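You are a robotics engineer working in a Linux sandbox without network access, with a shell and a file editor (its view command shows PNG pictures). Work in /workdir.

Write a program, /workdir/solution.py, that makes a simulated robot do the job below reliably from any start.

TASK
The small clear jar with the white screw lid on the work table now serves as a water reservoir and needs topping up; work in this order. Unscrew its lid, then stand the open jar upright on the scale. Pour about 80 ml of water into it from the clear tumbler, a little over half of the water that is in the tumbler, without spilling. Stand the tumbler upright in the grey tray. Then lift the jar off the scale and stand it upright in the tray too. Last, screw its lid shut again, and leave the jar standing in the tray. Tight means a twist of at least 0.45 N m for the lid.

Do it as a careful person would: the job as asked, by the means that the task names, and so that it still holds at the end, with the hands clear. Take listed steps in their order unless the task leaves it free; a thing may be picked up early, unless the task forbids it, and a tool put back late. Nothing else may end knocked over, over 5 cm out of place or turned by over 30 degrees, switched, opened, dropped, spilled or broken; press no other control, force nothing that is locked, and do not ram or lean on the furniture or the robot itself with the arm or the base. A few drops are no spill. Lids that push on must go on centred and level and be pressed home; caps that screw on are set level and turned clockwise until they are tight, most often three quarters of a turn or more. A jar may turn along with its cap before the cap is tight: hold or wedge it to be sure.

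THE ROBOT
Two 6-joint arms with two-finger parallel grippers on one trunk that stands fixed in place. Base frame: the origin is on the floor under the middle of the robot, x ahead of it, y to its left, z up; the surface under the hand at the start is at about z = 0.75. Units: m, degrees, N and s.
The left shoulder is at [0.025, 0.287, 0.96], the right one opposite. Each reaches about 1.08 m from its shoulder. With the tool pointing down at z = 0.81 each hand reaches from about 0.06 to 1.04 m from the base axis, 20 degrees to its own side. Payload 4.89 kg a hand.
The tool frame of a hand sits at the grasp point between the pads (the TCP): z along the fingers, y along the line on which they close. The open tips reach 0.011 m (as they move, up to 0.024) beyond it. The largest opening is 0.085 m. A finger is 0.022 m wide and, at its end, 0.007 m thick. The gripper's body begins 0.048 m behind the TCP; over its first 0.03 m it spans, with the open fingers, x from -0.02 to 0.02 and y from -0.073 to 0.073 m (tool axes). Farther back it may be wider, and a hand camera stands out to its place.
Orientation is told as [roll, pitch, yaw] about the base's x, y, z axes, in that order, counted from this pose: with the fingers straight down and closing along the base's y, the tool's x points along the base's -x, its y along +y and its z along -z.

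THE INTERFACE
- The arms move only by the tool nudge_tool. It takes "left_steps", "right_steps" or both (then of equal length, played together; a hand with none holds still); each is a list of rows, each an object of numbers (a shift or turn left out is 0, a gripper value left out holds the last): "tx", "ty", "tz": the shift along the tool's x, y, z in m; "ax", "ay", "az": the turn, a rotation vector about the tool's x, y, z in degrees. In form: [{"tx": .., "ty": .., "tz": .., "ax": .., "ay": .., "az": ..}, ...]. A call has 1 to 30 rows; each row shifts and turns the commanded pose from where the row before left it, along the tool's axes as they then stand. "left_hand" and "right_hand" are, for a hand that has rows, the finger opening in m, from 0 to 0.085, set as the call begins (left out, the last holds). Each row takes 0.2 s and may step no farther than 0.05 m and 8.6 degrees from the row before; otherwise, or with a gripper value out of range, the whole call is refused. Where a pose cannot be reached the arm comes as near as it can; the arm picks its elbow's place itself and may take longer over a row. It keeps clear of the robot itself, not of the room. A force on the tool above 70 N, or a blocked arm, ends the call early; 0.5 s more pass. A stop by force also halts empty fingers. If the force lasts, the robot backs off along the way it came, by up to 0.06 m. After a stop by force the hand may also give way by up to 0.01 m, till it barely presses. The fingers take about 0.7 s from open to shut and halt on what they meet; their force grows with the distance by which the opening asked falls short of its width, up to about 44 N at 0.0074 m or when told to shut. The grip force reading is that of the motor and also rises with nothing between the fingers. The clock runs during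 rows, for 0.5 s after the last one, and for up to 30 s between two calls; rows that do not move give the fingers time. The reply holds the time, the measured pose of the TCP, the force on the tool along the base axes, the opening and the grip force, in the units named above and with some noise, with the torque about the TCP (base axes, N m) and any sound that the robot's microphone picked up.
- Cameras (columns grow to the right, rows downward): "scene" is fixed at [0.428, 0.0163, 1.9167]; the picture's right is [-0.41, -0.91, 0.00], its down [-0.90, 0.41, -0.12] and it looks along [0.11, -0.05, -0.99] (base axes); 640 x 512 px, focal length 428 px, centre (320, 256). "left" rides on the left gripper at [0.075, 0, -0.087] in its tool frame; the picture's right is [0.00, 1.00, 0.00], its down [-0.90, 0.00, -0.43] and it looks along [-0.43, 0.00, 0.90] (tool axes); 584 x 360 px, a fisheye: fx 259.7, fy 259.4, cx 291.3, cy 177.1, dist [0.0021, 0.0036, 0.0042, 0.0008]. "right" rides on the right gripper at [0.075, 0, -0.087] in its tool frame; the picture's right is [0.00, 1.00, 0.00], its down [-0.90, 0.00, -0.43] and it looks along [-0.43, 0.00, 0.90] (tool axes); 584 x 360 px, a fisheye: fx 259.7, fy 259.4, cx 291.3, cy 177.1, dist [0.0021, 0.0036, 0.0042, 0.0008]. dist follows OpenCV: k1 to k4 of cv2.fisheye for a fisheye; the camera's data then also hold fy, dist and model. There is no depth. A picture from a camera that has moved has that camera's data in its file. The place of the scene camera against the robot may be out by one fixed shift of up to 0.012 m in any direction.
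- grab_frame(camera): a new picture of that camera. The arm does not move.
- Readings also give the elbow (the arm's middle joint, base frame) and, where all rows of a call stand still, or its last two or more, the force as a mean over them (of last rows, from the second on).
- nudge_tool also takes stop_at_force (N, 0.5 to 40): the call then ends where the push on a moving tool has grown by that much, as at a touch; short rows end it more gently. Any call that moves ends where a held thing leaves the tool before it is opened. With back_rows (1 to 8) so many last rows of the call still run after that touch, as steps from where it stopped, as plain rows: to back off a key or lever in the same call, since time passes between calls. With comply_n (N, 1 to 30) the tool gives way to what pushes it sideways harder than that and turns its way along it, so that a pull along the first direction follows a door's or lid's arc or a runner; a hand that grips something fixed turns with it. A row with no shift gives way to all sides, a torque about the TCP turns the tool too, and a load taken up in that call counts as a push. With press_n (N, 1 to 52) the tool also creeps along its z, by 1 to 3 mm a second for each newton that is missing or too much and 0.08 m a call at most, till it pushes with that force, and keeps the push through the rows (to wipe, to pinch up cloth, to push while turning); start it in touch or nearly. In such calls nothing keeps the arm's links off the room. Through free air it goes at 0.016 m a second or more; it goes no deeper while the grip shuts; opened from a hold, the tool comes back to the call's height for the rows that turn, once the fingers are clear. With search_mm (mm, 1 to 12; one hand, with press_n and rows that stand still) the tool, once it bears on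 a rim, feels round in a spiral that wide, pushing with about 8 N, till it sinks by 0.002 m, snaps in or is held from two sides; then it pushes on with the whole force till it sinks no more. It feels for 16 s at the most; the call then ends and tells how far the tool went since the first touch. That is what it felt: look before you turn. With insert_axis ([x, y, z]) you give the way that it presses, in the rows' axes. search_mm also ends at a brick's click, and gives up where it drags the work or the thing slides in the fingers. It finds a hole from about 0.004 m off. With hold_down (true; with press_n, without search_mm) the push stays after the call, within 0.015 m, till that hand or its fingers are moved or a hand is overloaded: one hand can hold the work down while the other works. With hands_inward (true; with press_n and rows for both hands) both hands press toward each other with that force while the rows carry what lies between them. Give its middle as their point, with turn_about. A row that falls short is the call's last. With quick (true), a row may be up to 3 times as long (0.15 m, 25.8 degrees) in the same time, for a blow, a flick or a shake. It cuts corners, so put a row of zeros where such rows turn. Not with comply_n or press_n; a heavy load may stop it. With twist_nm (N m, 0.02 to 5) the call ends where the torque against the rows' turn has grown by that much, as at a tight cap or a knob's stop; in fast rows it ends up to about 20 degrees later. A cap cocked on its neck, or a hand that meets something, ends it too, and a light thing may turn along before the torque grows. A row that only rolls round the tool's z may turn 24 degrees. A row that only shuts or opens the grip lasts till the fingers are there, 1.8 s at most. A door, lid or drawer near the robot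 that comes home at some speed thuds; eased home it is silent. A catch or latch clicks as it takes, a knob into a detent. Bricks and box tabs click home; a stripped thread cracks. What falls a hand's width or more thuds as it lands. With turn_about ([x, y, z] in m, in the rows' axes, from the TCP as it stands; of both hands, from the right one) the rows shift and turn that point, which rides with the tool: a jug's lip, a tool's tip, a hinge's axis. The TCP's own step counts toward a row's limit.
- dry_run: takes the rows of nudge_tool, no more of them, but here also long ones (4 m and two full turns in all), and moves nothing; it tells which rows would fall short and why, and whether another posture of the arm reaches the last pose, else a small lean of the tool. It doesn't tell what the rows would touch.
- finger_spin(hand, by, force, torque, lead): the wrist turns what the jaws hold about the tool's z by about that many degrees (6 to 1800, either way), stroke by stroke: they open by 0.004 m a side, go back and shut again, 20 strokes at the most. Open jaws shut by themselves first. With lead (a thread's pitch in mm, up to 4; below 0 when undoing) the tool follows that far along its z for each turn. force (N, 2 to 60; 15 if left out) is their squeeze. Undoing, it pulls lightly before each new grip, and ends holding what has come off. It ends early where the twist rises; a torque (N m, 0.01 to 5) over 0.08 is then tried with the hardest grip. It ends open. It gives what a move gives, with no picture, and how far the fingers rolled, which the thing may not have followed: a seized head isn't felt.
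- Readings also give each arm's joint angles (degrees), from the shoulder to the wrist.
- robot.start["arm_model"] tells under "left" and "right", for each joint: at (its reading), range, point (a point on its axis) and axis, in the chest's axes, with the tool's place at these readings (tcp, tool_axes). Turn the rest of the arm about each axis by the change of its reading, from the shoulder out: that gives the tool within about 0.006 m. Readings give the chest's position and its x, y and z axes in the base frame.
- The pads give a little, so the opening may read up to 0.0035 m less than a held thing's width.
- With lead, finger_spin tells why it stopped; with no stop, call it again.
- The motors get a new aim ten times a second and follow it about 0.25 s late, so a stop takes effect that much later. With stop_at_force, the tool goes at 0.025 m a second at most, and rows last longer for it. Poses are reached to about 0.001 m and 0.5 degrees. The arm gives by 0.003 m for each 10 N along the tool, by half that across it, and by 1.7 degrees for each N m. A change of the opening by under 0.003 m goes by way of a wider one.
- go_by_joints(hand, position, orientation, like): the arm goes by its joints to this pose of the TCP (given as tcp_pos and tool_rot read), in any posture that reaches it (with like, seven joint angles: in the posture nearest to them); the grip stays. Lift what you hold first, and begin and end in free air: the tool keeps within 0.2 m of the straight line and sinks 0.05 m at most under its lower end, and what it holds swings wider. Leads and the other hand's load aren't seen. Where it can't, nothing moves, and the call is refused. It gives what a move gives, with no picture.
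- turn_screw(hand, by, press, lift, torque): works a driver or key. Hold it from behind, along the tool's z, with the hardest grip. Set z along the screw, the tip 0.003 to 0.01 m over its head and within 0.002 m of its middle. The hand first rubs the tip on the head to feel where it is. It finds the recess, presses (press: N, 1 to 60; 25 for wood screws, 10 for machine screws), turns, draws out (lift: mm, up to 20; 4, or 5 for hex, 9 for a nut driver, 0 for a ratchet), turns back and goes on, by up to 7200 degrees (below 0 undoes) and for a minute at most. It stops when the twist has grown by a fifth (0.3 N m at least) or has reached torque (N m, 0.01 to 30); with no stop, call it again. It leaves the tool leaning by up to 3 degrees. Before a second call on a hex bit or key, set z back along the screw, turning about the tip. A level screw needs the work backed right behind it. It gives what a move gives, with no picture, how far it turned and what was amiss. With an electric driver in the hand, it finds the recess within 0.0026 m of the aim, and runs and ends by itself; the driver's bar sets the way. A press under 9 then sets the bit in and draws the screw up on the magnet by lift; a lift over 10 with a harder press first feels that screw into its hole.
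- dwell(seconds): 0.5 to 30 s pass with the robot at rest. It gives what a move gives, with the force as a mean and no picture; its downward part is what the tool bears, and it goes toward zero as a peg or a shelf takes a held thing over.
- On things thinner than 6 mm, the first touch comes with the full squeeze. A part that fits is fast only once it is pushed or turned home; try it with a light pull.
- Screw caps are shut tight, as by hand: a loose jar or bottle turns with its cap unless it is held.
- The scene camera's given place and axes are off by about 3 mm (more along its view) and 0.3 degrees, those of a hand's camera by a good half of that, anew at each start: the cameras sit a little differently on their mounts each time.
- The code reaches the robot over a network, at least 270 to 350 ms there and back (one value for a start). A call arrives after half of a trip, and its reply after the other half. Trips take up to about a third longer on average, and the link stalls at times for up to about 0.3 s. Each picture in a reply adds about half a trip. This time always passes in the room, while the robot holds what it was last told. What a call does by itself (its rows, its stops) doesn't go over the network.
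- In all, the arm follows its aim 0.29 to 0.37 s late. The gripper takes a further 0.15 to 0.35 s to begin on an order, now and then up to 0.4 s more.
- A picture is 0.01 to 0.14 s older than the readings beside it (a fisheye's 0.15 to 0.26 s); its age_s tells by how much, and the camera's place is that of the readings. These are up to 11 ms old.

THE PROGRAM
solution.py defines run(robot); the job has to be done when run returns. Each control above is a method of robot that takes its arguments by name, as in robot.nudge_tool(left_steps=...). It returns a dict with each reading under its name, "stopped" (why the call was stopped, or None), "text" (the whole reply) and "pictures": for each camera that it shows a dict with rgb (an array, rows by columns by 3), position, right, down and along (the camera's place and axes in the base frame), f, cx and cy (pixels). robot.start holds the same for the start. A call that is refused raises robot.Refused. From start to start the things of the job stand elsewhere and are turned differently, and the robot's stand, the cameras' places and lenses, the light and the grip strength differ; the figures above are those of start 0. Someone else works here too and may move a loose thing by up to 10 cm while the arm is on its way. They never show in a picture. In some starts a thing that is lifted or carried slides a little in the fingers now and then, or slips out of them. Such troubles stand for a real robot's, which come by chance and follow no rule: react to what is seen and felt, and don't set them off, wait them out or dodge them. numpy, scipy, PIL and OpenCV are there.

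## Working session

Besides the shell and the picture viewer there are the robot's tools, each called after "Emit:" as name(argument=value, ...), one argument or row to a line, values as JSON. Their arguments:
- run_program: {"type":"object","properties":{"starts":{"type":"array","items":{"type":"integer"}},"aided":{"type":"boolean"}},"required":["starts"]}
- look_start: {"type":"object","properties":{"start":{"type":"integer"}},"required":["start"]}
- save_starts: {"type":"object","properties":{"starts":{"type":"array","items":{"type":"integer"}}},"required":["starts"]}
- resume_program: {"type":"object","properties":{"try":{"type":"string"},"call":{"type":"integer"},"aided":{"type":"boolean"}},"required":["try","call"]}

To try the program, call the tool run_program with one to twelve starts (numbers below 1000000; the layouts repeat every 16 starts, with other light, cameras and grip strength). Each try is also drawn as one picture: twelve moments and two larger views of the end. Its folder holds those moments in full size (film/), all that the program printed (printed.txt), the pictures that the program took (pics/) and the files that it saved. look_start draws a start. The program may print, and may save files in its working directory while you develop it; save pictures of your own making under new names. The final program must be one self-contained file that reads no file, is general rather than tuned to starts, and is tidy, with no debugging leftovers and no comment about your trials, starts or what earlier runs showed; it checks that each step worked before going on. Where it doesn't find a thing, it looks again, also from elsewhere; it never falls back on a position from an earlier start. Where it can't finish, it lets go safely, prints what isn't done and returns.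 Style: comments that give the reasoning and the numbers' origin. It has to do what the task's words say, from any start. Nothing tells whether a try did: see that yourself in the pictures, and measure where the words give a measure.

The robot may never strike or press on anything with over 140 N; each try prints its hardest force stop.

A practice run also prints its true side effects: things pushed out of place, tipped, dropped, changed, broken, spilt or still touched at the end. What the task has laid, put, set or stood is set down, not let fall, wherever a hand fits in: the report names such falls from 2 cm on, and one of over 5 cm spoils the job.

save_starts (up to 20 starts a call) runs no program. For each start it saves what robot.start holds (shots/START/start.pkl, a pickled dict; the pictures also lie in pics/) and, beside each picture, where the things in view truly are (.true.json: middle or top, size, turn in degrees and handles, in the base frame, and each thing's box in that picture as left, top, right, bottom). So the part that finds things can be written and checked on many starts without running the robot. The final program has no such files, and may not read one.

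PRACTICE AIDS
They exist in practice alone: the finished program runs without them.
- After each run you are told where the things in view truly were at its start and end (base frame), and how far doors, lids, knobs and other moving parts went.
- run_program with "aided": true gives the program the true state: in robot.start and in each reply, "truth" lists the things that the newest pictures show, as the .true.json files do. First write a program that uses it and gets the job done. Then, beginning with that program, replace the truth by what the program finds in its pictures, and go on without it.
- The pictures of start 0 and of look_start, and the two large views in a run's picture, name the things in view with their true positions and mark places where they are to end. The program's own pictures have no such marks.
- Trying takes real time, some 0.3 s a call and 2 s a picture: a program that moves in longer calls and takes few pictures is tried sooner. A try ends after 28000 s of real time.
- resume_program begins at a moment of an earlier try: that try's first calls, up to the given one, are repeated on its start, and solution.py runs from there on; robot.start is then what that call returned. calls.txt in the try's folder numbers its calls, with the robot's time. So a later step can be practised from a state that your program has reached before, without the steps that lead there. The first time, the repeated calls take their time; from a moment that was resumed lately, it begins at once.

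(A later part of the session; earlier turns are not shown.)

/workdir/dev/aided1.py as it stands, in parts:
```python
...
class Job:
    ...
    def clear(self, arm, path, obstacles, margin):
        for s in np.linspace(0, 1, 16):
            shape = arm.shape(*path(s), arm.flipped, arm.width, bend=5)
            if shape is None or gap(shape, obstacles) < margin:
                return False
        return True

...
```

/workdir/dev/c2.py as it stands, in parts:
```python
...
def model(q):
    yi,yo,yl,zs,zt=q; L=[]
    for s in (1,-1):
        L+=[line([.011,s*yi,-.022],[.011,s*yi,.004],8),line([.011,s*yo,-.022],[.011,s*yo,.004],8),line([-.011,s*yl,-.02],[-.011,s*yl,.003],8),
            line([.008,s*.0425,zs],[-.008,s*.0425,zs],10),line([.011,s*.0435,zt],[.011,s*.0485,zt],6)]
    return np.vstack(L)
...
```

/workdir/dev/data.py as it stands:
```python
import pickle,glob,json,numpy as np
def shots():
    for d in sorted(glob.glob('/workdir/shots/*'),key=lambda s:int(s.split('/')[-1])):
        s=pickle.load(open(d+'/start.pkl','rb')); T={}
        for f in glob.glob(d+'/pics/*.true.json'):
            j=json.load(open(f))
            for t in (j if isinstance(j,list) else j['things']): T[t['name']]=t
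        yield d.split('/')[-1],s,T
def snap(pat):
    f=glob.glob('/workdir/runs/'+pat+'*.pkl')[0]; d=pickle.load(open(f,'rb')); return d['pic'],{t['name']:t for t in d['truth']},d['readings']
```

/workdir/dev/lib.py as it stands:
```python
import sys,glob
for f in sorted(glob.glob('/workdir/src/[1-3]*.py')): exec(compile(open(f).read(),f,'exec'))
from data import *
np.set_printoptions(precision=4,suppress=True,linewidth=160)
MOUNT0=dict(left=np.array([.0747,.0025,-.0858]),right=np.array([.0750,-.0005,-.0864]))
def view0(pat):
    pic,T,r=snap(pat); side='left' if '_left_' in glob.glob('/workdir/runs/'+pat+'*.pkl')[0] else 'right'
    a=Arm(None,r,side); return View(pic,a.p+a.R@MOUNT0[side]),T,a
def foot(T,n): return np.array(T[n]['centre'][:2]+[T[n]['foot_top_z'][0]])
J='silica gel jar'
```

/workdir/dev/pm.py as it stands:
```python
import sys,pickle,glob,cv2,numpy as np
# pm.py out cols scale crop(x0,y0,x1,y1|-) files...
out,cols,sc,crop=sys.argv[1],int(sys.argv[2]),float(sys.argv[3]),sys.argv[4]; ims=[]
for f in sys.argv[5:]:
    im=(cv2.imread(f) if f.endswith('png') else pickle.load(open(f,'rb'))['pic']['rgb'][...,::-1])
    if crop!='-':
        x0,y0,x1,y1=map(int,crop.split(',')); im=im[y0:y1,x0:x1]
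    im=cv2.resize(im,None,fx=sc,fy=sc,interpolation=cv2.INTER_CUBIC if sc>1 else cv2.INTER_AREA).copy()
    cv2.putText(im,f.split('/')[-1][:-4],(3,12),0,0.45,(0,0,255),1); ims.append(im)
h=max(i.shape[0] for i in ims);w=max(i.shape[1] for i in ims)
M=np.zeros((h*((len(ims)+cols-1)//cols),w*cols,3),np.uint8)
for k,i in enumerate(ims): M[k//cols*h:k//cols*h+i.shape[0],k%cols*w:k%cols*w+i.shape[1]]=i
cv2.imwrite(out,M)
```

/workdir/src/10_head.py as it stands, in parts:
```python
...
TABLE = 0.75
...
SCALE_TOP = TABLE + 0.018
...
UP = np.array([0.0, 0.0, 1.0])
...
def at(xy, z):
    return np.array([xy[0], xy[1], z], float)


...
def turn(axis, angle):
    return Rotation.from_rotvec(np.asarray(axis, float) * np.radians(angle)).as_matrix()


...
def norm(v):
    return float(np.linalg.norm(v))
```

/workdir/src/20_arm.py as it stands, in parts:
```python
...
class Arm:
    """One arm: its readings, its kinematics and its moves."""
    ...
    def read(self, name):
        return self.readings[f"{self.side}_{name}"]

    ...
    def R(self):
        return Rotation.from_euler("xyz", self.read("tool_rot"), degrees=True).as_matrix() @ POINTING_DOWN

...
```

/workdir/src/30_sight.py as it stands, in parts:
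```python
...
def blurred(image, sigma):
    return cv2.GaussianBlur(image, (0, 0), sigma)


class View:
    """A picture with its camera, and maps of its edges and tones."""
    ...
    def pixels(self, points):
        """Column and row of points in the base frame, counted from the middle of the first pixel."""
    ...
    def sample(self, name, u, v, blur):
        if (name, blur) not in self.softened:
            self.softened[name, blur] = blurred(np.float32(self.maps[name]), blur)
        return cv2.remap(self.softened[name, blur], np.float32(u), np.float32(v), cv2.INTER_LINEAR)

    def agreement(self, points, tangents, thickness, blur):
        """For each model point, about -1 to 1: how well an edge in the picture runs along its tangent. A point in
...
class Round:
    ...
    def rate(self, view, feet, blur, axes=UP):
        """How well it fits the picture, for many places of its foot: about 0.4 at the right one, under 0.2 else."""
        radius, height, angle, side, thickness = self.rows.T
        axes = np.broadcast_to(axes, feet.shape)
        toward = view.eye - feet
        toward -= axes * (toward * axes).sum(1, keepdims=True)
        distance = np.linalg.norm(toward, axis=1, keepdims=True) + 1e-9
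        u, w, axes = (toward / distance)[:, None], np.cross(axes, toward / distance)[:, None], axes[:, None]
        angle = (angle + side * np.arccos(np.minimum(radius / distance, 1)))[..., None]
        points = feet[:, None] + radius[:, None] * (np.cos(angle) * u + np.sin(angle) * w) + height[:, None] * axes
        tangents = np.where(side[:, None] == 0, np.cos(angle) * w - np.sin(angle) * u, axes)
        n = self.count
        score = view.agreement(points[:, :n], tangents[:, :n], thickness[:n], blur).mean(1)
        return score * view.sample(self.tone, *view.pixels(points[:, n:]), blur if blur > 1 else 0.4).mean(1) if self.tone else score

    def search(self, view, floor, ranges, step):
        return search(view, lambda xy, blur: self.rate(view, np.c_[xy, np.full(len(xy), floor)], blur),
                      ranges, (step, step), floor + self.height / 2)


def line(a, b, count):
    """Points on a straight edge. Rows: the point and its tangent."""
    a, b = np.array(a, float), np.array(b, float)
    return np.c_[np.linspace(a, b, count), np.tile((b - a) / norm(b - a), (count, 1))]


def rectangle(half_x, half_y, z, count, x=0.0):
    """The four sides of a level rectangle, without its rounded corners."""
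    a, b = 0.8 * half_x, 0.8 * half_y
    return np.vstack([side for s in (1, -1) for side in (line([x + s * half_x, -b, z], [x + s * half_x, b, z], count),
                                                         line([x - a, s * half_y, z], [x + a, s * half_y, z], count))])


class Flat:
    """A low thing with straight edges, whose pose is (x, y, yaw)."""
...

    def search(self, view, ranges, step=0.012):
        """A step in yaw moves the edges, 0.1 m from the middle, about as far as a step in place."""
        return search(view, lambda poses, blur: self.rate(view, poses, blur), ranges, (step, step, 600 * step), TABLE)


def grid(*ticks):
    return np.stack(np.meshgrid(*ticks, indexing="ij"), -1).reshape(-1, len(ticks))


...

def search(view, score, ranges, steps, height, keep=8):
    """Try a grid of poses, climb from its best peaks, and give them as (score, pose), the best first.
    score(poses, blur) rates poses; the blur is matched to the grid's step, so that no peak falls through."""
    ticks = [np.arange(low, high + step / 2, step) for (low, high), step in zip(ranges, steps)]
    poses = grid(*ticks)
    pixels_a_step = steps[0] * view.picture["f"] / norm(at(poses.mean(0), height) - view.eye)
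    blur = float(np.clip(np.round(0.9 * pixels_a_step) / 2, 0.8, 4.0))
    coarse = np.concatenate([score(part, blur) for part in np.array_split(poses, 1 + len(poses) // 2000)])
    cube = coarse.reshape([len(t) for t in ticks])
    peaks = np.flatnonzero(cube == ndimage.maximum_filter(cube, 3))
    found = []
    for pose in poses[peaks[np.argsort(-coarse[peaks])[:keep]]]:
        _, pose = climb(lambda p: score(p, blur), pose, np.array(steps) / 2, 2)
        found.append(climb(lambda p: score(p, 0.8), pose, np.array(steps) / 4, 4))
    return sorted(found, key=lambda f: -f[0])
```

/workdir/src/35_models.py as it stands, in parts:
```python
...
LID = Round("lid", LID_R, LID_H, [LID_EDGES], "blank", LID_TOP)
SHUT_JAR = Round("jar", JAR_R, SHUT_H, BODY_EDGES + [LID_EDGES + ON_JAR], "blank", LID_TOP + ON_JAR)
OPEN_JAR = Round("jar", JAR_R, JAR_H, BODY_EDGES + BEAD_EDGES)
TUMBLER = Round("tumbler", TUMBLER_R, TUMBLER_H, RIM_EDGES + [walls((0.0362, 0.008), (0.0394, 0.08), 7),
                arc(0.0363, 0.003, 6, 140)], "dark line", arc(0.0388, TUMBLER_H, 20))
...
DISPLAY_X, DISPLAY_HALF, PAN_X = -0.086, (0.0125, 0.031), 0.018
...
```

View /workdir/dev/a.png

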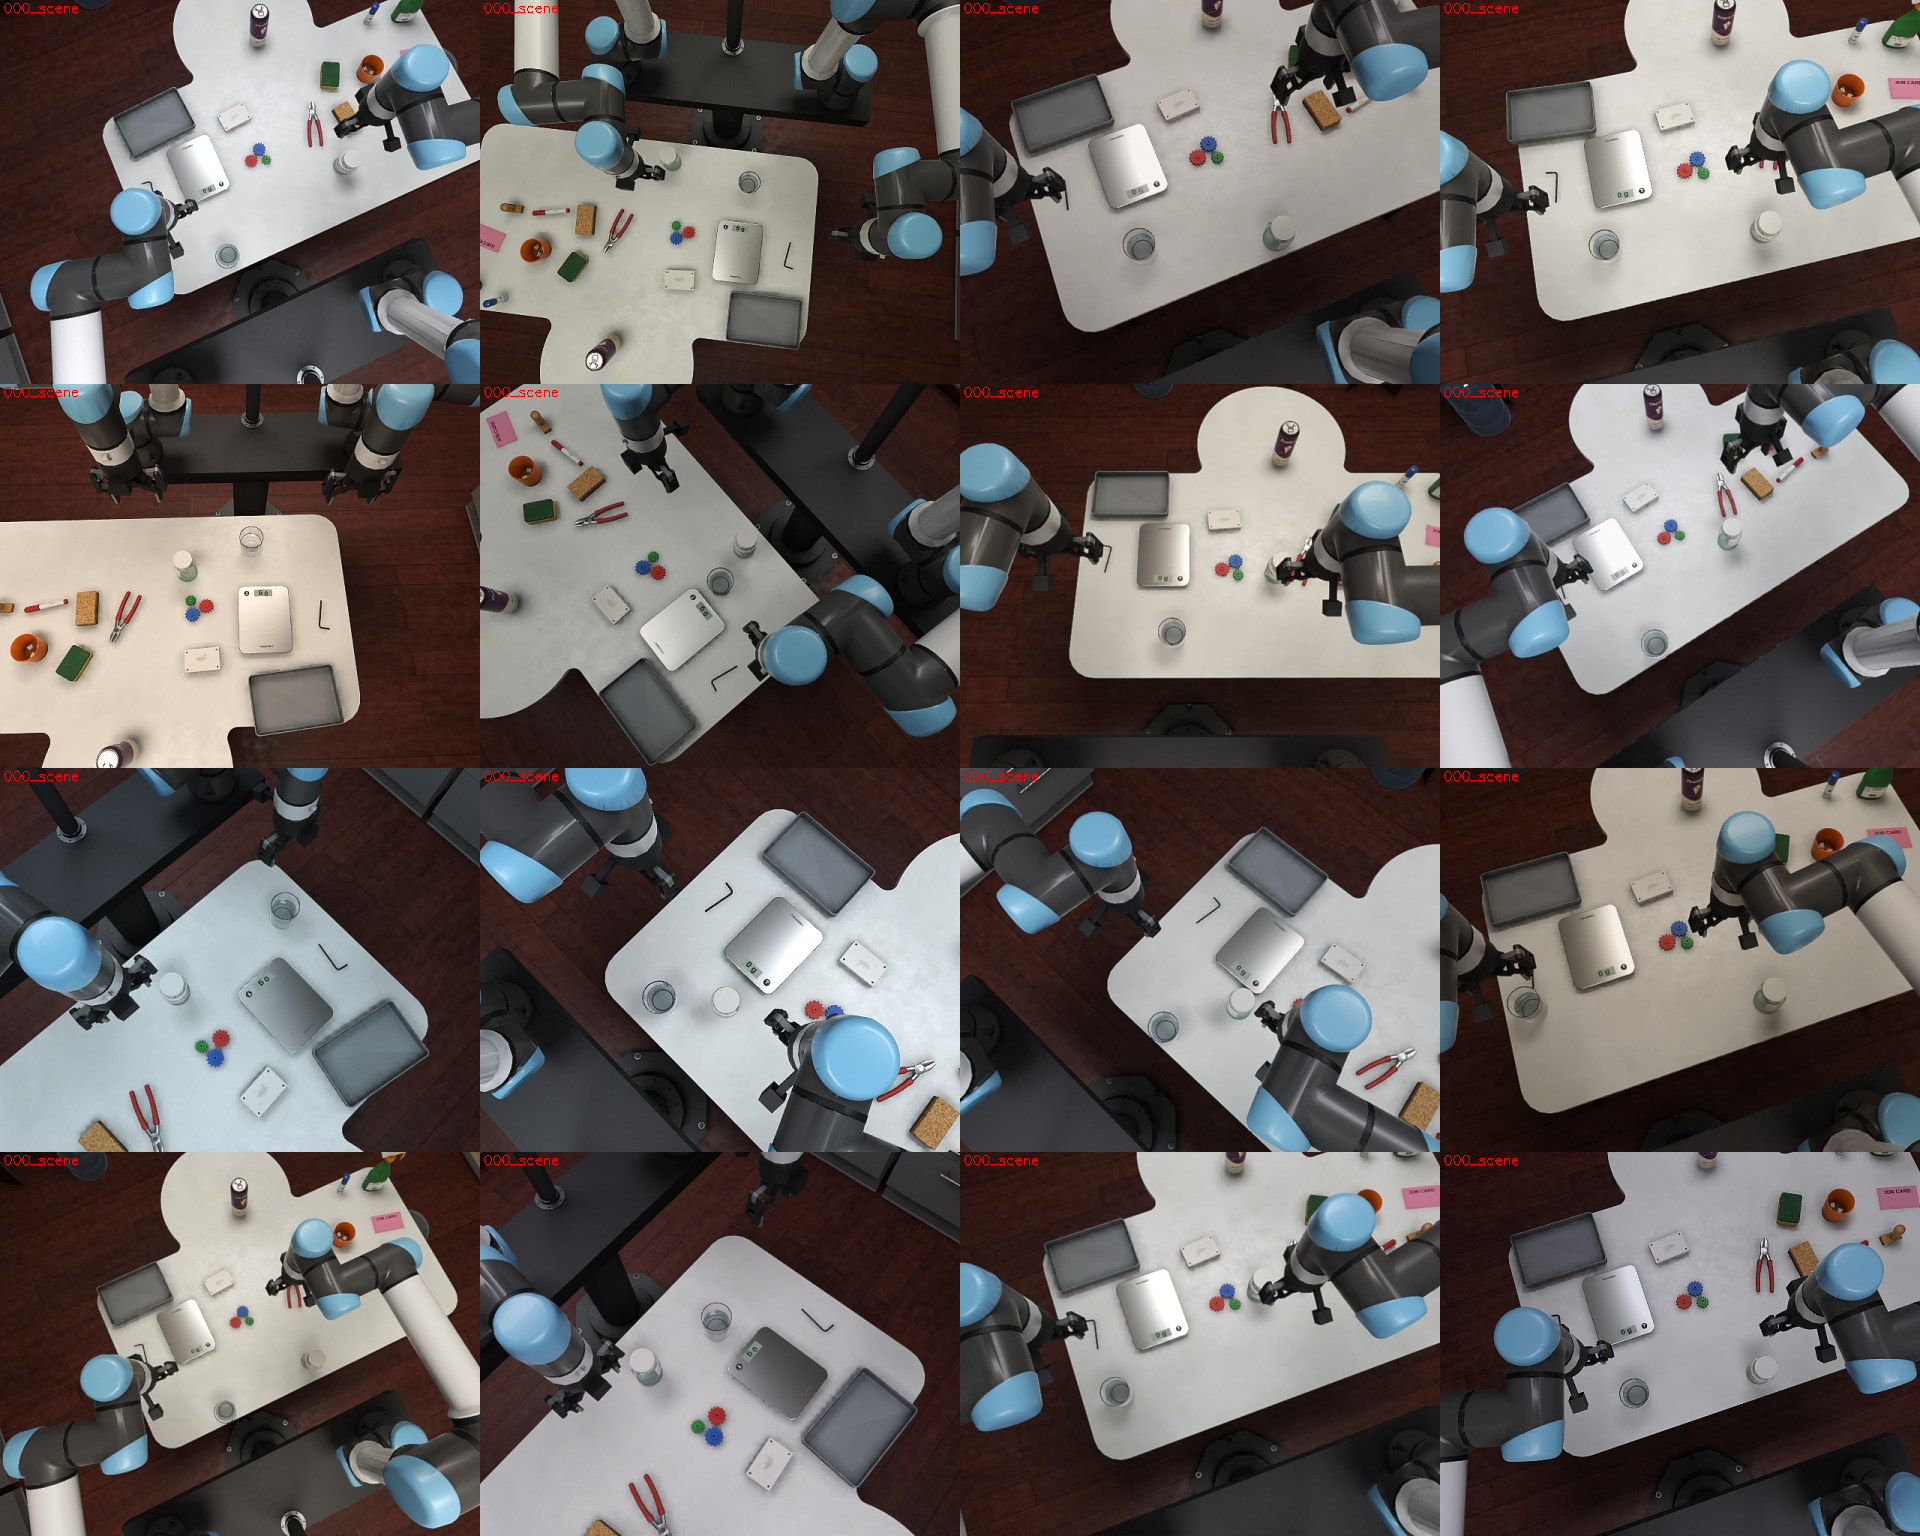

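```bash
cd /workdir; cat dev/e1.py; ls runs/007* runs/008* runs/009* runs/010*; python dev/pm.py dev/a.png 3 1 - runs/006_start0/{31,30,63,67,22,05}_*.pkl runs/010_start0/0{2,3,4}_*.pkl; find / -iname "*.ttf" 2>/dev/null | head
```

```text
from lib import *
import time
cams=sys.argv[2].split(','); R={c:[] for c in cams}
for n,s,T in shots():
    out=n.rjust(2)
    for cam in cams:
        v=View(s['pictures'][cam]); t0=time.time()
        what=sys.argv[1]; name=dict(jar=J,tum='tumbler',tray='print tray',scale='kitchen scale')[what]
        if name not in T: out+=' | -'.ljust(45); continue
        c=np.array((T[name].get('top') or T[name]['centre'])[:2])
        if what in('jar','tum'):
            m=SHUT_JAR if what=='jar' else TUMBLER
            F=m.search(v,TABLE,[(.32,.8),(-.55,.38)],.005); tr=m.search(v,TABLE,[(c[0]-.01,c[0]+.01),(c[1]-.01,c[1]+.01)],.004)[0]
        else:
            m=TRAY if what=='tray' else SCALE; y=T[name]['yaw']+90
            F=m.search(v,[(.5,1.08),(-.3,.35),(-90,90) if what=='tray' else (-180,180)]); tr=m.search(v,[(c[0]-.01,c[0]+.01),(c[1]-.01,c[1]+.01),(y-3,y+3)],.004)[0]
        isg=lambda f: norm(f[1][:2]-c)<.025 and (len(f[1])<3 or abs(f[1][2]-y)<8)
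        good=[f for f in F if isg(f)]; bad=[f for f in F if not isg(f)]
        out+=' | %s %.2f %.2f F %.2f e %3.0f %3.0f %s'%('ok ' if good and good[0][0]==F[0][0] else 'BAD',tr[0],good[0][0] if good else 0,bad[0][0] if bad else 0,*((tr[1][:2]-c)*1000),'' if len(tr[1])<3 else '%4.1f'%((good[0][1][2] if good else tr[1][2])-y))
    print(out,'%.1fs'%(time.time()-t0),flush=True)
runs/007_start0:
01_left_t48.pkl
02_right_t48.pkl
03_left_t50.pkl
04_right_t50.pkl
05_left_t52.pkl
06_right_t52.pkl
07_left_t54.pkl
08_right_t54.pkl
09_left_t56.pkl
10_right_t56.pkl
11_left_t58.pkl
12_right_t58.pkl
13_left_t66.pkl
14_right_t66.pkl
15_right_end.pkl
16_right_end.pkl
calls.txt
film
film.png
pics
printed.txt
solution.py

runs/008_start0:
01_left_start.pkl
02_left_t43.pkl
03_left_t63.pkl
04_right_t63.pkl
05_left_t63b.pkl
06_right_t63b.pkl
07_right_back.pkl
08_right_end.pkl
09_left_end.pkl
calls.txt
film
film.png
pics
printed.txt
solution.py

runs/009_start0:
01_left_start.pkl
02_right_back.pkl
03_right_end.pkl
calls.txt
film
film.png
pics
printed.txt
solution.py

runs/010_start0:
01_left_high.pkl
02_left_h27.pkl
03_right_h27.pkl
04_right_set.pkl
05_right_set.pkl
06_right_set.pkl
07_right_let_go.pkl
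08_left_lean_open.pkl
09_left_lean_held.pkl
10_left_lean_up.pkl
11_right_lean_up.pkl
12_right_screw.pkl
13_right_screw_open.pkl
14_right_screw.pkl
15_right_screw_open.pkl
16_right_screw.pkl
17_right_screw.pkl
18_right_screw.pkl
19_right_screw.pkl
20_right_screw.pkl
21_right_screw.pkl
22_right_end.pkl
calls.txt
film
film.png
pics
printed.txt
solution.py
```

View /workdir/dev/a.png

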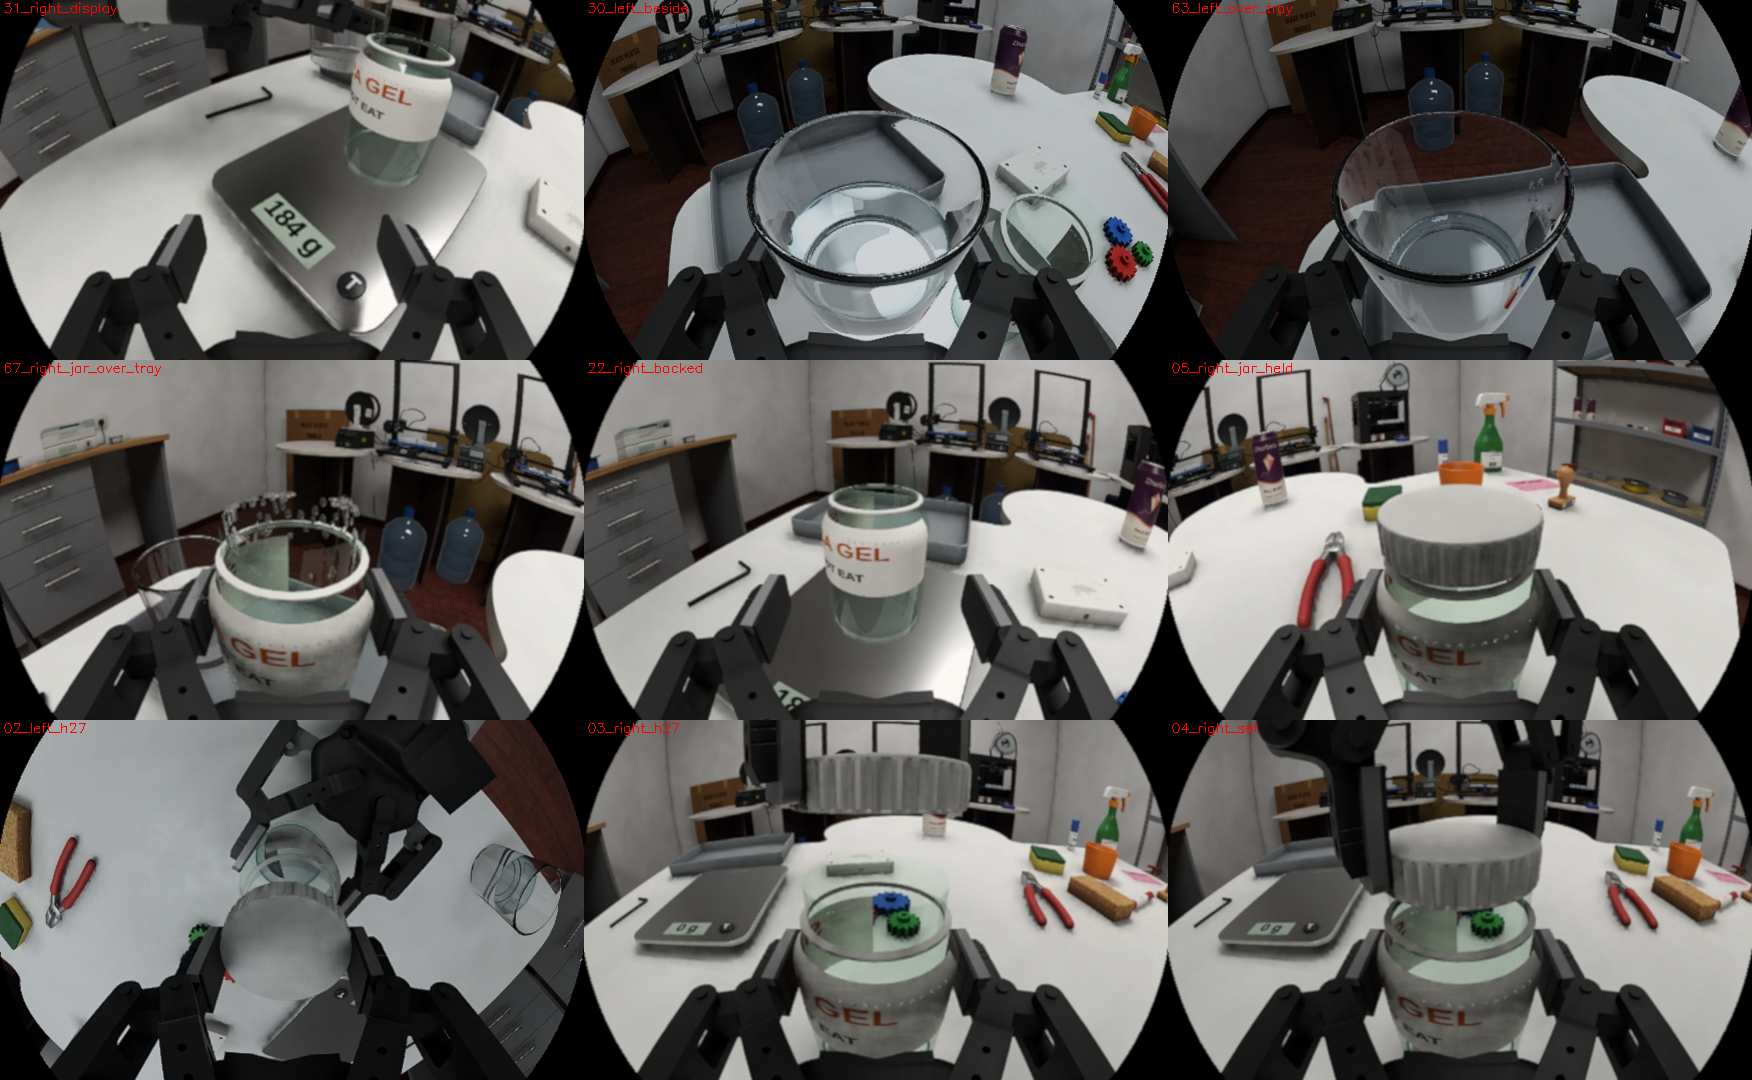

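```bash
cd /workdir/dev; cat > d1.py <<'E'
from lib import *
import time
WINDOW = Flat("window", [rectangle(*DISPLAY_HALF, SCALE_TOP, 10)])
fs=sorted(glob.glob('/workdir/runs/006*/[3-6]*_right_[dtp]*.pkl')+glob.glob('/workdir/runs/00[789]*/*_right*.pkl'))
ims=[];P=[]
for f in fs:
    v,T,a=view0(f[len('/workdir/runs/'):-4])
    c=np.array([0.624,0.06])
    F=WINDOW.search(v,[(c[0]-.02,c[0]+.02),(c[1]-.02,c[1]+.02),(-8,8)],0.003)
    s,(x,y,yaw)=F[0]
    print(f[-24:],round(s,2),round(x,4),round(y,4),round(yaw,1),[round(q[0],2) for q in F[1:3]])
    g=grid(np.arange(0.0125,-0.0126,-0.0005),np.arange(0.031,-0.0311,-0.0005))
    pts=np.c_[g,0*g[:,0]]@turn(UP,yaw).T+[x,y,SCALE_TOP]
    u,w=v.pixels(pts)
    im=cv2.remap(v.picture['rgb'],np.float32(u).reshape(51,-1),np.float32(w).reshape(51,-1),cv2.INTER_CUBIC)
    ims.append(im)
pickle.dump((fs,ims),open('disp.pkl','wb'))
while len(ims)%6: ims.append(ims[0]*0)
M=np.vstack([np.hstack(ims[i:i+6]) for i in range(0,len(ims),6)])
cv2.imwrite('a.png',cv2.resize(M[...,::-1],None,fx=2,fy=2,interpolation=cv2.INTER_CUBIC))
E
python d1.py | head -12
```

```text
rt0/31_right_display.pkl 0.69 0.6242 0.0608 -0.0 [0.42, 0.36]
art0/33_right_tilt40.pkl 0.68 0.6242 0.0608 -0.0 [0.42, 0.35]
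art0/34_right_tilt42.pkl 0.69 0.6242 0.0607 0.1 [0.42, 0.35]
rt0/35_right_tilt42b.pkl 0.69 0.6242 0.0607 0.1 [0.42, 0.35]
art0/36_right_tilt44.pkl 0.68 0.6242 0.0608 -0.1 [0.43, 0.33]
rt0/37_right_tilt44b.pkl 0.68 0.6242 0.0607 0.1 [0.43, 0.33]
art0/38_right_tilt46.pkl 0.68 0.6242 0.0608 -0.1 [0.42, 0.34]
rt0/39_right_tilt46b.pkl 0.68 0.6242 0.0608 -0.1 [0.42, 0.35]
art0/40_right_tilt48.pkl 0.68 0.6242 0.0607 -0.0 [0.42, 0.33]
rt0/41_right_tilt48b.pkl 0.68 0.6242 0.0607 -0.0 [0.68, 0.43]
art0/42_right_tilt50.pkl 0.68 0.6242 0.0607 0.1 [0.68, 0.42]
rt0/43_right_tilt50b.pkl 0.69 0.6242 0.0607 0.1 [0.42, 0.33]
```

View /workdir/dev/a.png

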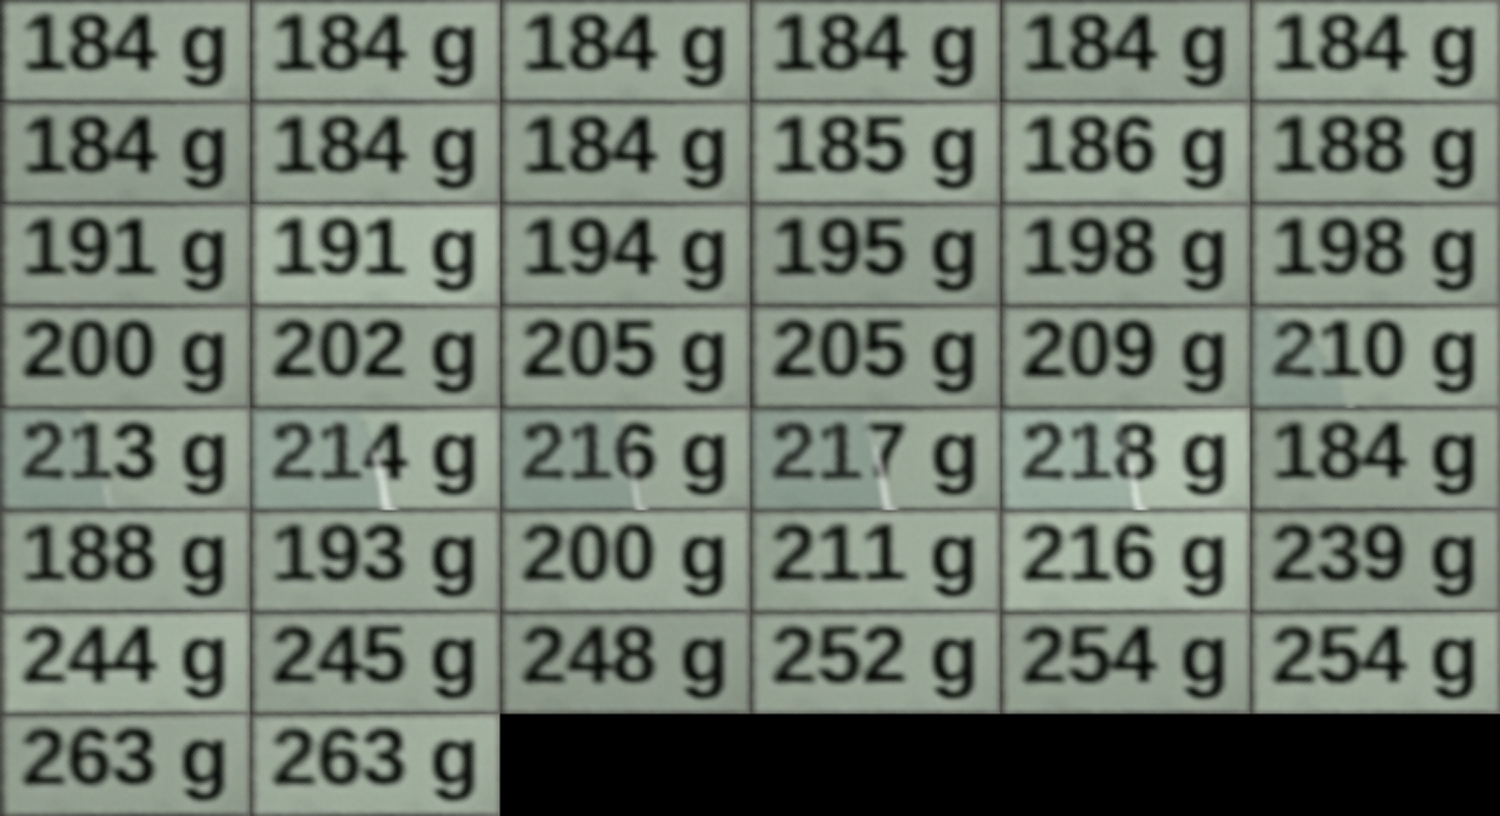

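```bash
cd /workdir/dev; cat > d2.py <<'E'
from lib import *
fs,ims=pickle.load(open('disp.pkl','rb'))
vals=[184]*9+[185,186,188,191,191,194,195,198,198,200,202,205,205,209,210,213,214,216,217,218,184,188,193,200,211,216,239,244,245,248,252,254,254,263,263]
G=[im.mean(2) for im in ims]
G=[np.clip((np.percentile(g,75)-g)/(np.percentile(g,75)-np.percentile(g,3)),0,1) for g in G]
# pitch
g=G[6]; a=G[18][5:38]
for p in np.arange(21,24,.25):
    A=cv2.getRectSubPix(np.float32(G[18]),(20,32),(44.5,21)); B=cv2.getRectSubPix(np.float32(G[18]),(20,32),(44.5+p,21)); print(p,round(np.corrcoef(A.ravel(),B.ravel())[0,1],3),end='; ')
print(); z=G[18][5:38,33:56]; print((z.sum(0)*np.arange(33,56)).sum()/z.sum(),(z.sum(1)*np.arange(5,38)).sum()/z.sum())
S={d:[] for d in range(10)}
for g,v in zip(G,vals):
    for k,d in enumerate(str(v)):
        if v in(213,214,216,218) and k and g is not G[34]: continue
        u,w=np.meshgrid(44.0+(k-1)*22.25+2*(np.arange(11)-5),21+2*(np.arange(15)-7))
        S[int(d)].append(cv2.remap(np.float32(g),np.float32(u),np.float32(w),cv2.INTER_LINEAR))
F=np.hstack([np.mean(S[d],0) for d in range(10)])
for r in F: print(''.join('.+#'[int(np.clip((x-0.02)*3.2,0,2))] for x in r))
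E
python d2.py
```

```text
21.0 0.803; 21.25 0.864; 21.5 0.915; 21.75 0.954; 22.0 0.98; 22.25 0.994; 22.5 0.996; 22.75 0.983; 23.0 0.959; 23.25 0.924; 23.5 0.877; 23.75 0.82; 
44.145648656254394 20.931124243703394
....++++.......+++.......+++++......+++++.........+++....++++++++.....++++......+++++++....+++++......+++++...
..+#####+.....+###+....++#####+....#######+......+###+..+#######+...+######....+#######+..+######+...+#####+..
.+##+++##+..+#####+....+##++###+..+##++####......####+..+##+...+....###++##+....++++###+.+##+.+###..+##+++##+.
.+##...+##..+++###+...+##+...##+..+#+...###.....+####+..+##........+##...+++........+##..###...+##+.##+...+##.
.##+...+##.....+##+.....+....###........+##....+#####+..+##........##+..............##+..###...+##.+##+...+##+
.##+...+##+....+##+.........+##+.......+##+....##++##+..+###+#++...##+++++.........###...+##+..##+.+##+...+##+
+##+...+##+....+##+.........###+.....+###+....+#+.+##+..########+..########+......+##+....+######...###...+##+
.##+...+##+....+##+.......+###+......+###+...+#+..+##+..+##+++###+.###+++###......##+.....+######+..+###++###+
.##+...+##+....+##+......+###+........++##+..##+..+##+........+##+.###...+##+.....##+....+##+..###...+#######+
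.##+...+##+....+##+.....+###+...........+##++###++####+........###.##+...+##+.....##....+##+...+##+....++.+##+
.###...+##.....+##+....+##+.......++....+##+###########.......+##+.##+...+##+.....++....+##+...+###.......+##.
.+##+..###.....+##+....###+......+###...+##+.+++++###+..##+...+##+.+##+..+##+.....++.....##+...+##+.+#+...##+.
..###+###+..+++####++.+####+++++..+########.......+##+..+###+###+...###+###+....+..+.....+##+++###..+###+###+.
..+#####+...+########++#########+..+######+.......+##+...+#####+....+#####+.....+.........+######+...+#####+..
....+++......+++++++...+++..+++......+++............+......+++.........+++..................+++........+++....
```

```bash
cd /workdir; python - <<'E'
s=open('src/30_sight.py').read()
s=s.replace('''        return score * view.sample(self.tone, *view.pixels(points[:, n:]), blur if blur > 1 else 0.4).mean(1) if self.tone else score

    def search(self, view, floor, ranges, step):
        return search(view, lambda xy, blur: self.rate(view, np.c_[xy, np.full(len(xy), floor)], blur),
                      ranges, (step, step), floor + self.height / 2)
''','''        if self.tone:
            score *= view.sample(self.tone, *view.pixels(points[:, n:]), blur if blur > 1 else 0.4).mean(1)
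        return score

    def search(self, view, ranges, step, floor=TABLE):
        """Where it stands upright on a level floor; a pose is (x, y)."""
        return search(view, lambda xy, blur: self.rate(view, np.c_[xy, np.full(len(xy), floor)], blur),
                      ranges, (step, step), at(np.mean(ranges, 1), floor + self.height / 2))

    def search_held(self, view, foot, axis, p, R):
        """Where it is in a hand at (p, R), near the given foot and axis. Between two flat pads it can only slide
        along the tool's x and z and swivel about its y. Gives the score, the foot and the axis."""
        def placed(poses):
            swivel = Rotation.from_rotvec(np.radians(poses[:, 2:]) * R[:, 1])
            return p + swivel.apply(foot - p) + poses[:, :2] @ R.T[::2], swivel.apply(axis)

        def rate(poses, blur):
            feet, axes = placed(poses)
            return self.rate(view, feet, blur, axes)
        score, pose = search(view, rate, [(-0.02, 0.02), (-0.02, 0.02), (-24, 24)], (0.002, 0.002, 4.0), p, 4)[0]
        return score, *(v[0] for v in placed(pose[None]))
''')
s=s.replace('''    def search(self, view, ranges, step=0.012):
        """A step in yaw moves the edges, 0.1 m from the middle, about as far as a step in place."""
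        return search(view, lambda poses, blur: self.rate(view, poses, blur), ranges, (step, step, 600 * step), TABLE)
''','''    def search(self, view, ranges, step):
        """A step in yaw moves the edges, 0.1 m from the middle, about as far as a step in place."""
        return search(view, lambda poses, blur: self.rate(view, poses, blur), ranges, (step, step, 600 * step),
                      at(np.mean(ranges, 1), TABLE))
''')
s=s.replace("def search(view, score, ranges, steps, height, keep=8):","def search(view, score, ranges, steps, middle, keep=8):")
s=s.replace("norm(at(poses.mean(0), height) - view.eye)","norm(middle - view.eye)")
open('src/30_sight.py','w').write(s)
E
cat >> src/35_models.py <<'E'
WINDOW = Flat("display", [rectangle(*DISPLAY_HALF, SCALE_TOP, 10)])

# The edges of the open fingers that a hand's own camera sees, in the tool frame.
FINGER_EDGES = np.vstack([edge for s in (1, -1) for edge in (
    line([0.011, s * 0.0445, -0.022], [0.011, s * 0.0445, 0.004], 6),
    line([0.011, s * 0.04975, -0.022], [0.011, s * 0.04975, 0.004], 6),
    line([-0.011, s * 0.0432, -0.02], [-0.011, s * 0.0432, 0.003], 6),
    line([0.008, s * 0.0425, 0.0096], [-0.008, s * 0.0425, 0.0096], 6),
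    line([0.011, s * 0.0435, 0.0078], [0.011, s * 0.0485, 0.0078], 4))])

# The display's digits at 1 mm a character, averaged from close pictures of it.
FONT = """
....++++.......+++.......+++++......+++++.........+++....++++++++.....++++.....++++++++....+++++......+++++...
..+#####+.....+###+....++#####+....#######+......+###+..+#######+...+######...+########+..+######+...+#####+..
.+##+++##+..+#####+....+##++###+..+##++####......####+..+##+...+....###++##+...+++++###+.+##+.+###..+##+++##+.
.+##...+##..+++###+...+##+...##+..+#+...###.....+####+..+##........+##...+++........+##..###...+##+.##+...+##.
.##+...+##.....+##+.....+....###........+##....+#####+..+##........##+.............+##+..###...+##+.##+...+##+
.##+...+##+....+##+.........+##+.......+##+....##++##+..+###+#++...##+++++.........###...+##+..##+.+##+...+##+
+##+...+##+....+##+.........###+.....+###+....+#+.+##+..########+..########+......+##+....+######...###...+##+
.##+...+##+....+##+.......+###+......+###+...+#+..+##+..+##+++###+.###+++###......##+.....+######+..+###++###+
.##+...+##+....+##+......+###+........++##+..##+..+##+........+##+.###...+##+....+##+....+##+..###...+#######+
.##+...+##+....+##+.....+###+...........+##++###++####+........###.##+...+##+....###....+##+...+##+....++.+##+
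.###...+##.....+##+....+##+.......++....+##+###########.......+##+.##+...+##+...+##+....+##+...+###.......+##.
.+##+..###.....+##+....###+......+###...+##+.+++++###+..+##+..+##+.+##+..+##+...+##+.....##+...+##+.+#+...##+.
..###+###+..+++####++.+####+++++..+########.......+##+..+###+###+...###+###+....+##+.....+##+++###..+###+###+.
..+#####+...+########++#########+..+######+.......+##+...+#####+....+#####+.....+##+......+######+...+#####+..
....+++......+++++++...+++..+++......+++............+......+++.........+++.......++.........+++........+++....
"""
DIGITS = np.hsplit(np.array([[".+#".index(c) for c in row] for row in FONT.split()], float), 10)


def near(pose, reach):
    """Ranges round a pose; a yaw may be off as much as moves an edge 0.1 m from the middle by reach."""
    return [(v - r, v + r) for v, r in zip(pose, (reach, reach, 600 * reach))]


def camera_mount(picture, p, R):
    """Where a hand's camera truly sits, in the tool frame, from how it sees its own open fingers. The given place
    is off by up to 4 mm, and the lid has to meet the neck within 1 mm."""
    view = View(picture)
    points, tangents = p + FINGER_EDGES[:, :3] @ R.T, FINGER_EDGES[:, 3:] @ R.T
    score, error = search(view, lambda e, blur: view.agreement(points - (e @ R.T)[:, None], tangents, 0.0, blur).mean(1),
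                          [(-0.006, 0.006)] * 3, (0.001,) * 3, p, 3)[0]
    return (view.eye - p) @ R + (error if score > 0.45 else 0)


def locate(model, views, ranges, step, enough):
    """The pose of a thing that may be hidden in some of the views, or None. One view's best guesses are tried in
    all of them, and the two best scores must add up to enough. The hands' cameras, which come last in views,
    are the nearer and truer ones, so the pose is taken from one of them if it sees the thing well."""
    best = 0, None
    for first in views:
        for _, guess in model.search(first, ranges, step)[:3]:
            fits = [model.search(view, near(guess, 0.016), 0.004)[0] for view in views]
            scores = [score for score, _ in fits]
            if sum(sorted(scores)[-2:]) > best[0]:
                best = sum(sorted(scores)[-2:]), fits[np.argmax(np.array(scores) - 0.1 * (np.arange(len(views)) == 0))][1]
        if best[0] > enough + 0.1:
            break
    return best


def read_display(view, middle, yaw):
    """The three digits that the scale shows, or None. They stand in cells 11.2 mm apart."""
    score, (x, y, yaw) = WINDOW.search(view, [(v - r, v + r) for v, r in zip((*middle, yaw), (0.018, 0.018, 8))], 0.003)[0]
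    grey = blurred(np.float32(view.picture["rgb"].mean(2)), 0.3)
    cell = grid(np.arange(0.009, -0.0051, -0.001), np.arange(0.005, -0.0051, -0.001), [0.0])
    shifts = grid(np.linspace(-0.001, 0.001, 5), np.linspace(-0.001, 0.001, 5), [0.0])
    font = np.array([(d - d.mean()).ravel() / norm(d - d.mean()) for d in DIGITS])
    number = 0
    for centre in (0.0201, 0.0089, -0.0023):
        points = at((x, y), SCALE_TOP) + (cell + shifts[:, None] + [0, centre, 0]) @ turn(UP, yaw).T
        ink = -cv2.remap(grey, *map(np.float32, view.pixels(points)), cv2.INTER_LINEAR)
        ink -= ink.mean(1, keepdims=True)
        likeness = (ink @ font.T / (np.linalg.norm(ink, axis=1, keepdims=True) + 1e-9)).max(0)
        if score < 0.35 or likeness.max() < 0.7:
            return None
        LOG.append(np.sort(likeness)[-2:])
        number = 10 * number + int(likeness.argmax())
    return number
E
cd dev; cat > d3.py <<'E'
from lib import *
import lib,time
LOG=lib.LOG=[]
fs,ims=pickle.load(open('disp.pkl','rb'))
vals=[184]*9+[185,186,188,191,191,194,195,198,198,200,202,205,205,209,210,213,214,216,217,218,184,188,193,200,211,216,239,244,245,248,252,254,254,263,263]
for blur in (0,1.2):
  LOG.clear(); bad=[]
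  for f,val in zip(fs,vals):
    v,T,a=view0(f[len('/workdir/runs/'):-4])
    if blur:
        p=dict(v.picture); p['rgb']=np.uint8(np.clip(blurred(np.float32(p['rgb']),blur)*.7+np.random.randn(*p['rgb'].shape)*5,0,255)); v=View(p,v.eye+[.002,-.001,.002])
    t=time.time(); r=read_display(v,(0.63,0.055),3)
    if r!=val: bad.append((val,r))
  L=np.array(LOG); print(bad,time.time()-t,np.sort(L[:,1])[:5],np.sort(L[:,1]-L[:,0])[:8])
for n,s,T in list(shots())[:6]:
    for side in('left','right'):
        a=Arm(None,s,side); t=time.time(); print(n,side,camera_mount(s['pictures'][side],a.p,a.R),round(time.time()-t,2),end='  ')
    print()
for pat,m,name in [('006*/05_',SHUT_JAR,J),('006*/06_',SHUT_JAR,J),('006*/18_',OPEN_JAR,J),('006*/20_',OPEN_JAR,J),('006*/67_',OPEN_JAR,J),('006*/71_',OPEN_JAR,J),('006*/29_',TUMBLER,'tumbler'),('006*/30_',TUMBLER,'tumbler'),('006*/63_',TUMBLER,'tumbler'),('006*/17_',LID,'lid'),('006*/19_',LID,'lid'),('006*/23_',LID,'lid'),('010*/01_',LID,'lid'),('010*/02_',LID,'lid'),('010*/09_',LID,'lid'),('010*/10_',LID,'lid')]:
    v,T,a=view0(pat); f=foot(T,name); t=time.time()
    d=a.R@[0.007,0,-0.005]; W=turn(a.R[:,1],7)
    sc,ft,ax=m.search_held(v,a.p+W@(f-a.p)+d,W@UP,a.p,a.R)
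    print(pat,m.name,round(sc,2),np.round((ft+ax*m.height-f-UP*m.height)*1000,1),np.round(np.degrees(ax[:2]),1),T[name]['tilt'],round(time.time()-t,2))
E
python d3.py
```

```text
[] 0.16225695610046387 [0.8441 0.8812 0.8893 0.911  0.9111] [0.1472 0.1487 0.1488 0.1491 0.1493 0.1494 0.15   0.1502]
[] 0.21149086952209473 [0.8111 0.8201 0.8347 0.84   0.8415] [0.1103 0.1121 0.1151 0.1157 0.1159 0.118  0.1183 0.1184]
0 left [ 0.0747  0.0024 -0.0854] 0.24  0 right [ 0.0751 -0.0005 -0.0863] 0.23  
1 left [ 0.0737  0.0001 -0.0846] 0.25  1 right [ 0.0762  0.0002 -0.09  ] 0.25  
2 left [ 0.076   0.0006 -0.087 ] 0.26  2 right [ 0.0733 -0.0003 -0.0858] 0.21  
3 left [ 0.075   0.0012 -0.0909] 0.24  3 right [ 0.0743  0.0007 -0.087 ] 0.26  
4 left [ 0.0747  0.0016 -0.0844] 0.29  4 right [ 0.0768  0.001  -0.0867] 0.27  
5 left [ 0.0754 -0.0003 -0.0897] 0.27  5 right [ 0.0753  0.0003 -0.0841] 0.23  
006*/05_ jar 0.36 [-0.2  0.2  0.1] [-0.  0.] 0 0.66
006*/06_ jar 0.35 [-0.4  0.   0.1] [-0.  0.] 0 0.55
006*/18_ jar 0.38 [ 1.1 -0.1 -1.3] [ 0.7 -0.1] 0 0.58
006*/20_ jar 0.43 [-0.1 -0.1  0.1] [0.1 0.1] 0 0.53
006*/67_ jar 0.36 [ 0.   0.  -0.6] [0.3 0.2] 0 0.64
006*/71_ jar 0.38 [0.  0.  0.1] [0.1 0.1] 0 0.67
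006*/29_ tumbler 0.39 [-0.2  0.  -0.2] [-2.5  0.4] 0 0.65
006*/30_ tumbler 0.38 [-1.1  0.5  0.2] [-0.7  0.3] 0 0.64
006*/63_ tumbler 0.25 [-0.1  0.   1.1] [-1.9  0.2] 0 0.68
006*/17_ lid 0.33 [-0.2 -0.1 -0.7] [-0.8 -0.4] 0 0.51
006*/19_ lid 0.37 [0.1 0.  0.4] [-0.2 -0.1] 0 0.5
006*/23_ lid 0.3 [-0.7  0.9  0.6] [-0.2  0.2] 0 0.46
010*/01_ lid 0.36 [-0.3 -0.2  0.4] [-0.7 -0.4] 0 0.33
010*/02_ lid 0.33 [-0.3 -0.2  0.6] [-0.5 -0.3] 0 0.43
010*/09_ lid 0.41 [-0.4  0.  -0. ] [-0.1  0. ] 0 0.43
010*/10_ lid 0.43 [ 0.2 -0.  -0.8] [-0.2  0. ] 0 0.43
```

```bash
cd /workdir/dev; cat > d4.py <<'E'
from lib import *
def draw(v,m,ft,ax,sc=2,col=(0,0,255),im=None):
    if im is None: im=cv2.resize(v.picture['rgb'][...,::-1],None,fx=sc,fy=sc,interpolation=cv2.INTER_CUBIC).copy()
    store=[]
    old=v.agreement
    def ag(points,tangents,th,blur):
        store.append(v.pixels(points)); return old(points,tangents,th,blur)
    v.agreement=ag; m.rate(v,ft[None],.8,ax); v.agreement=old
    for u,w in zip(*[x[0] for x in store[0]]): cv2.circle(im,(int((u+.5)*sc*4),int((w+.5)*sc*4)),4,col,-1,cv2.LINE_AA,2)
    return im
if __name__=='__main__':
    ims=[]
    for pat in ['006*/29_','006*/30_','006*/63_','006*/32_']:
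        v,T,a=view0(pat); 
        if pat=='006*/29_': ftl=(foot(T,'tumbler')-a.p)@a.R; axl=UP@a.R
        ft,ax=a.p+a.R@ftl,a.R@axl
        ims.append(draw(v,TUMBLER,ft,ax,3)[280:1080,400:1350])
        print([round(float(TUMBLER.rate(v,(ft+.092*(ax-turn(a.R[:,1],t)@ax))[None],.8,turn(a.R[:,1],t)@ax)[0]),2) for t in range(-4,5)])
    cv2.imwrite('a.png',np.vstack([np.hstack(ims[:2]),np.hstack(ims[2:])]))
E
python d4.py
```

```text
[0.11, 0.15, 0.18, 0.29, 0.36, 0.35, 0.37, 0.36, 0.32]
[0.19, 0.23, 0.23, 0.29, 0.3, 0.3, 0.33, 0.31, 0.26]
[0.1, 0.13, 0.15, 0.22, 0.24, 0.21, 0.24, 0.24, 0.2]
[0.15, 0.18, 0.2, 0.25, 0.27, 0.26, 0.26, 0.25, 0.23]
```

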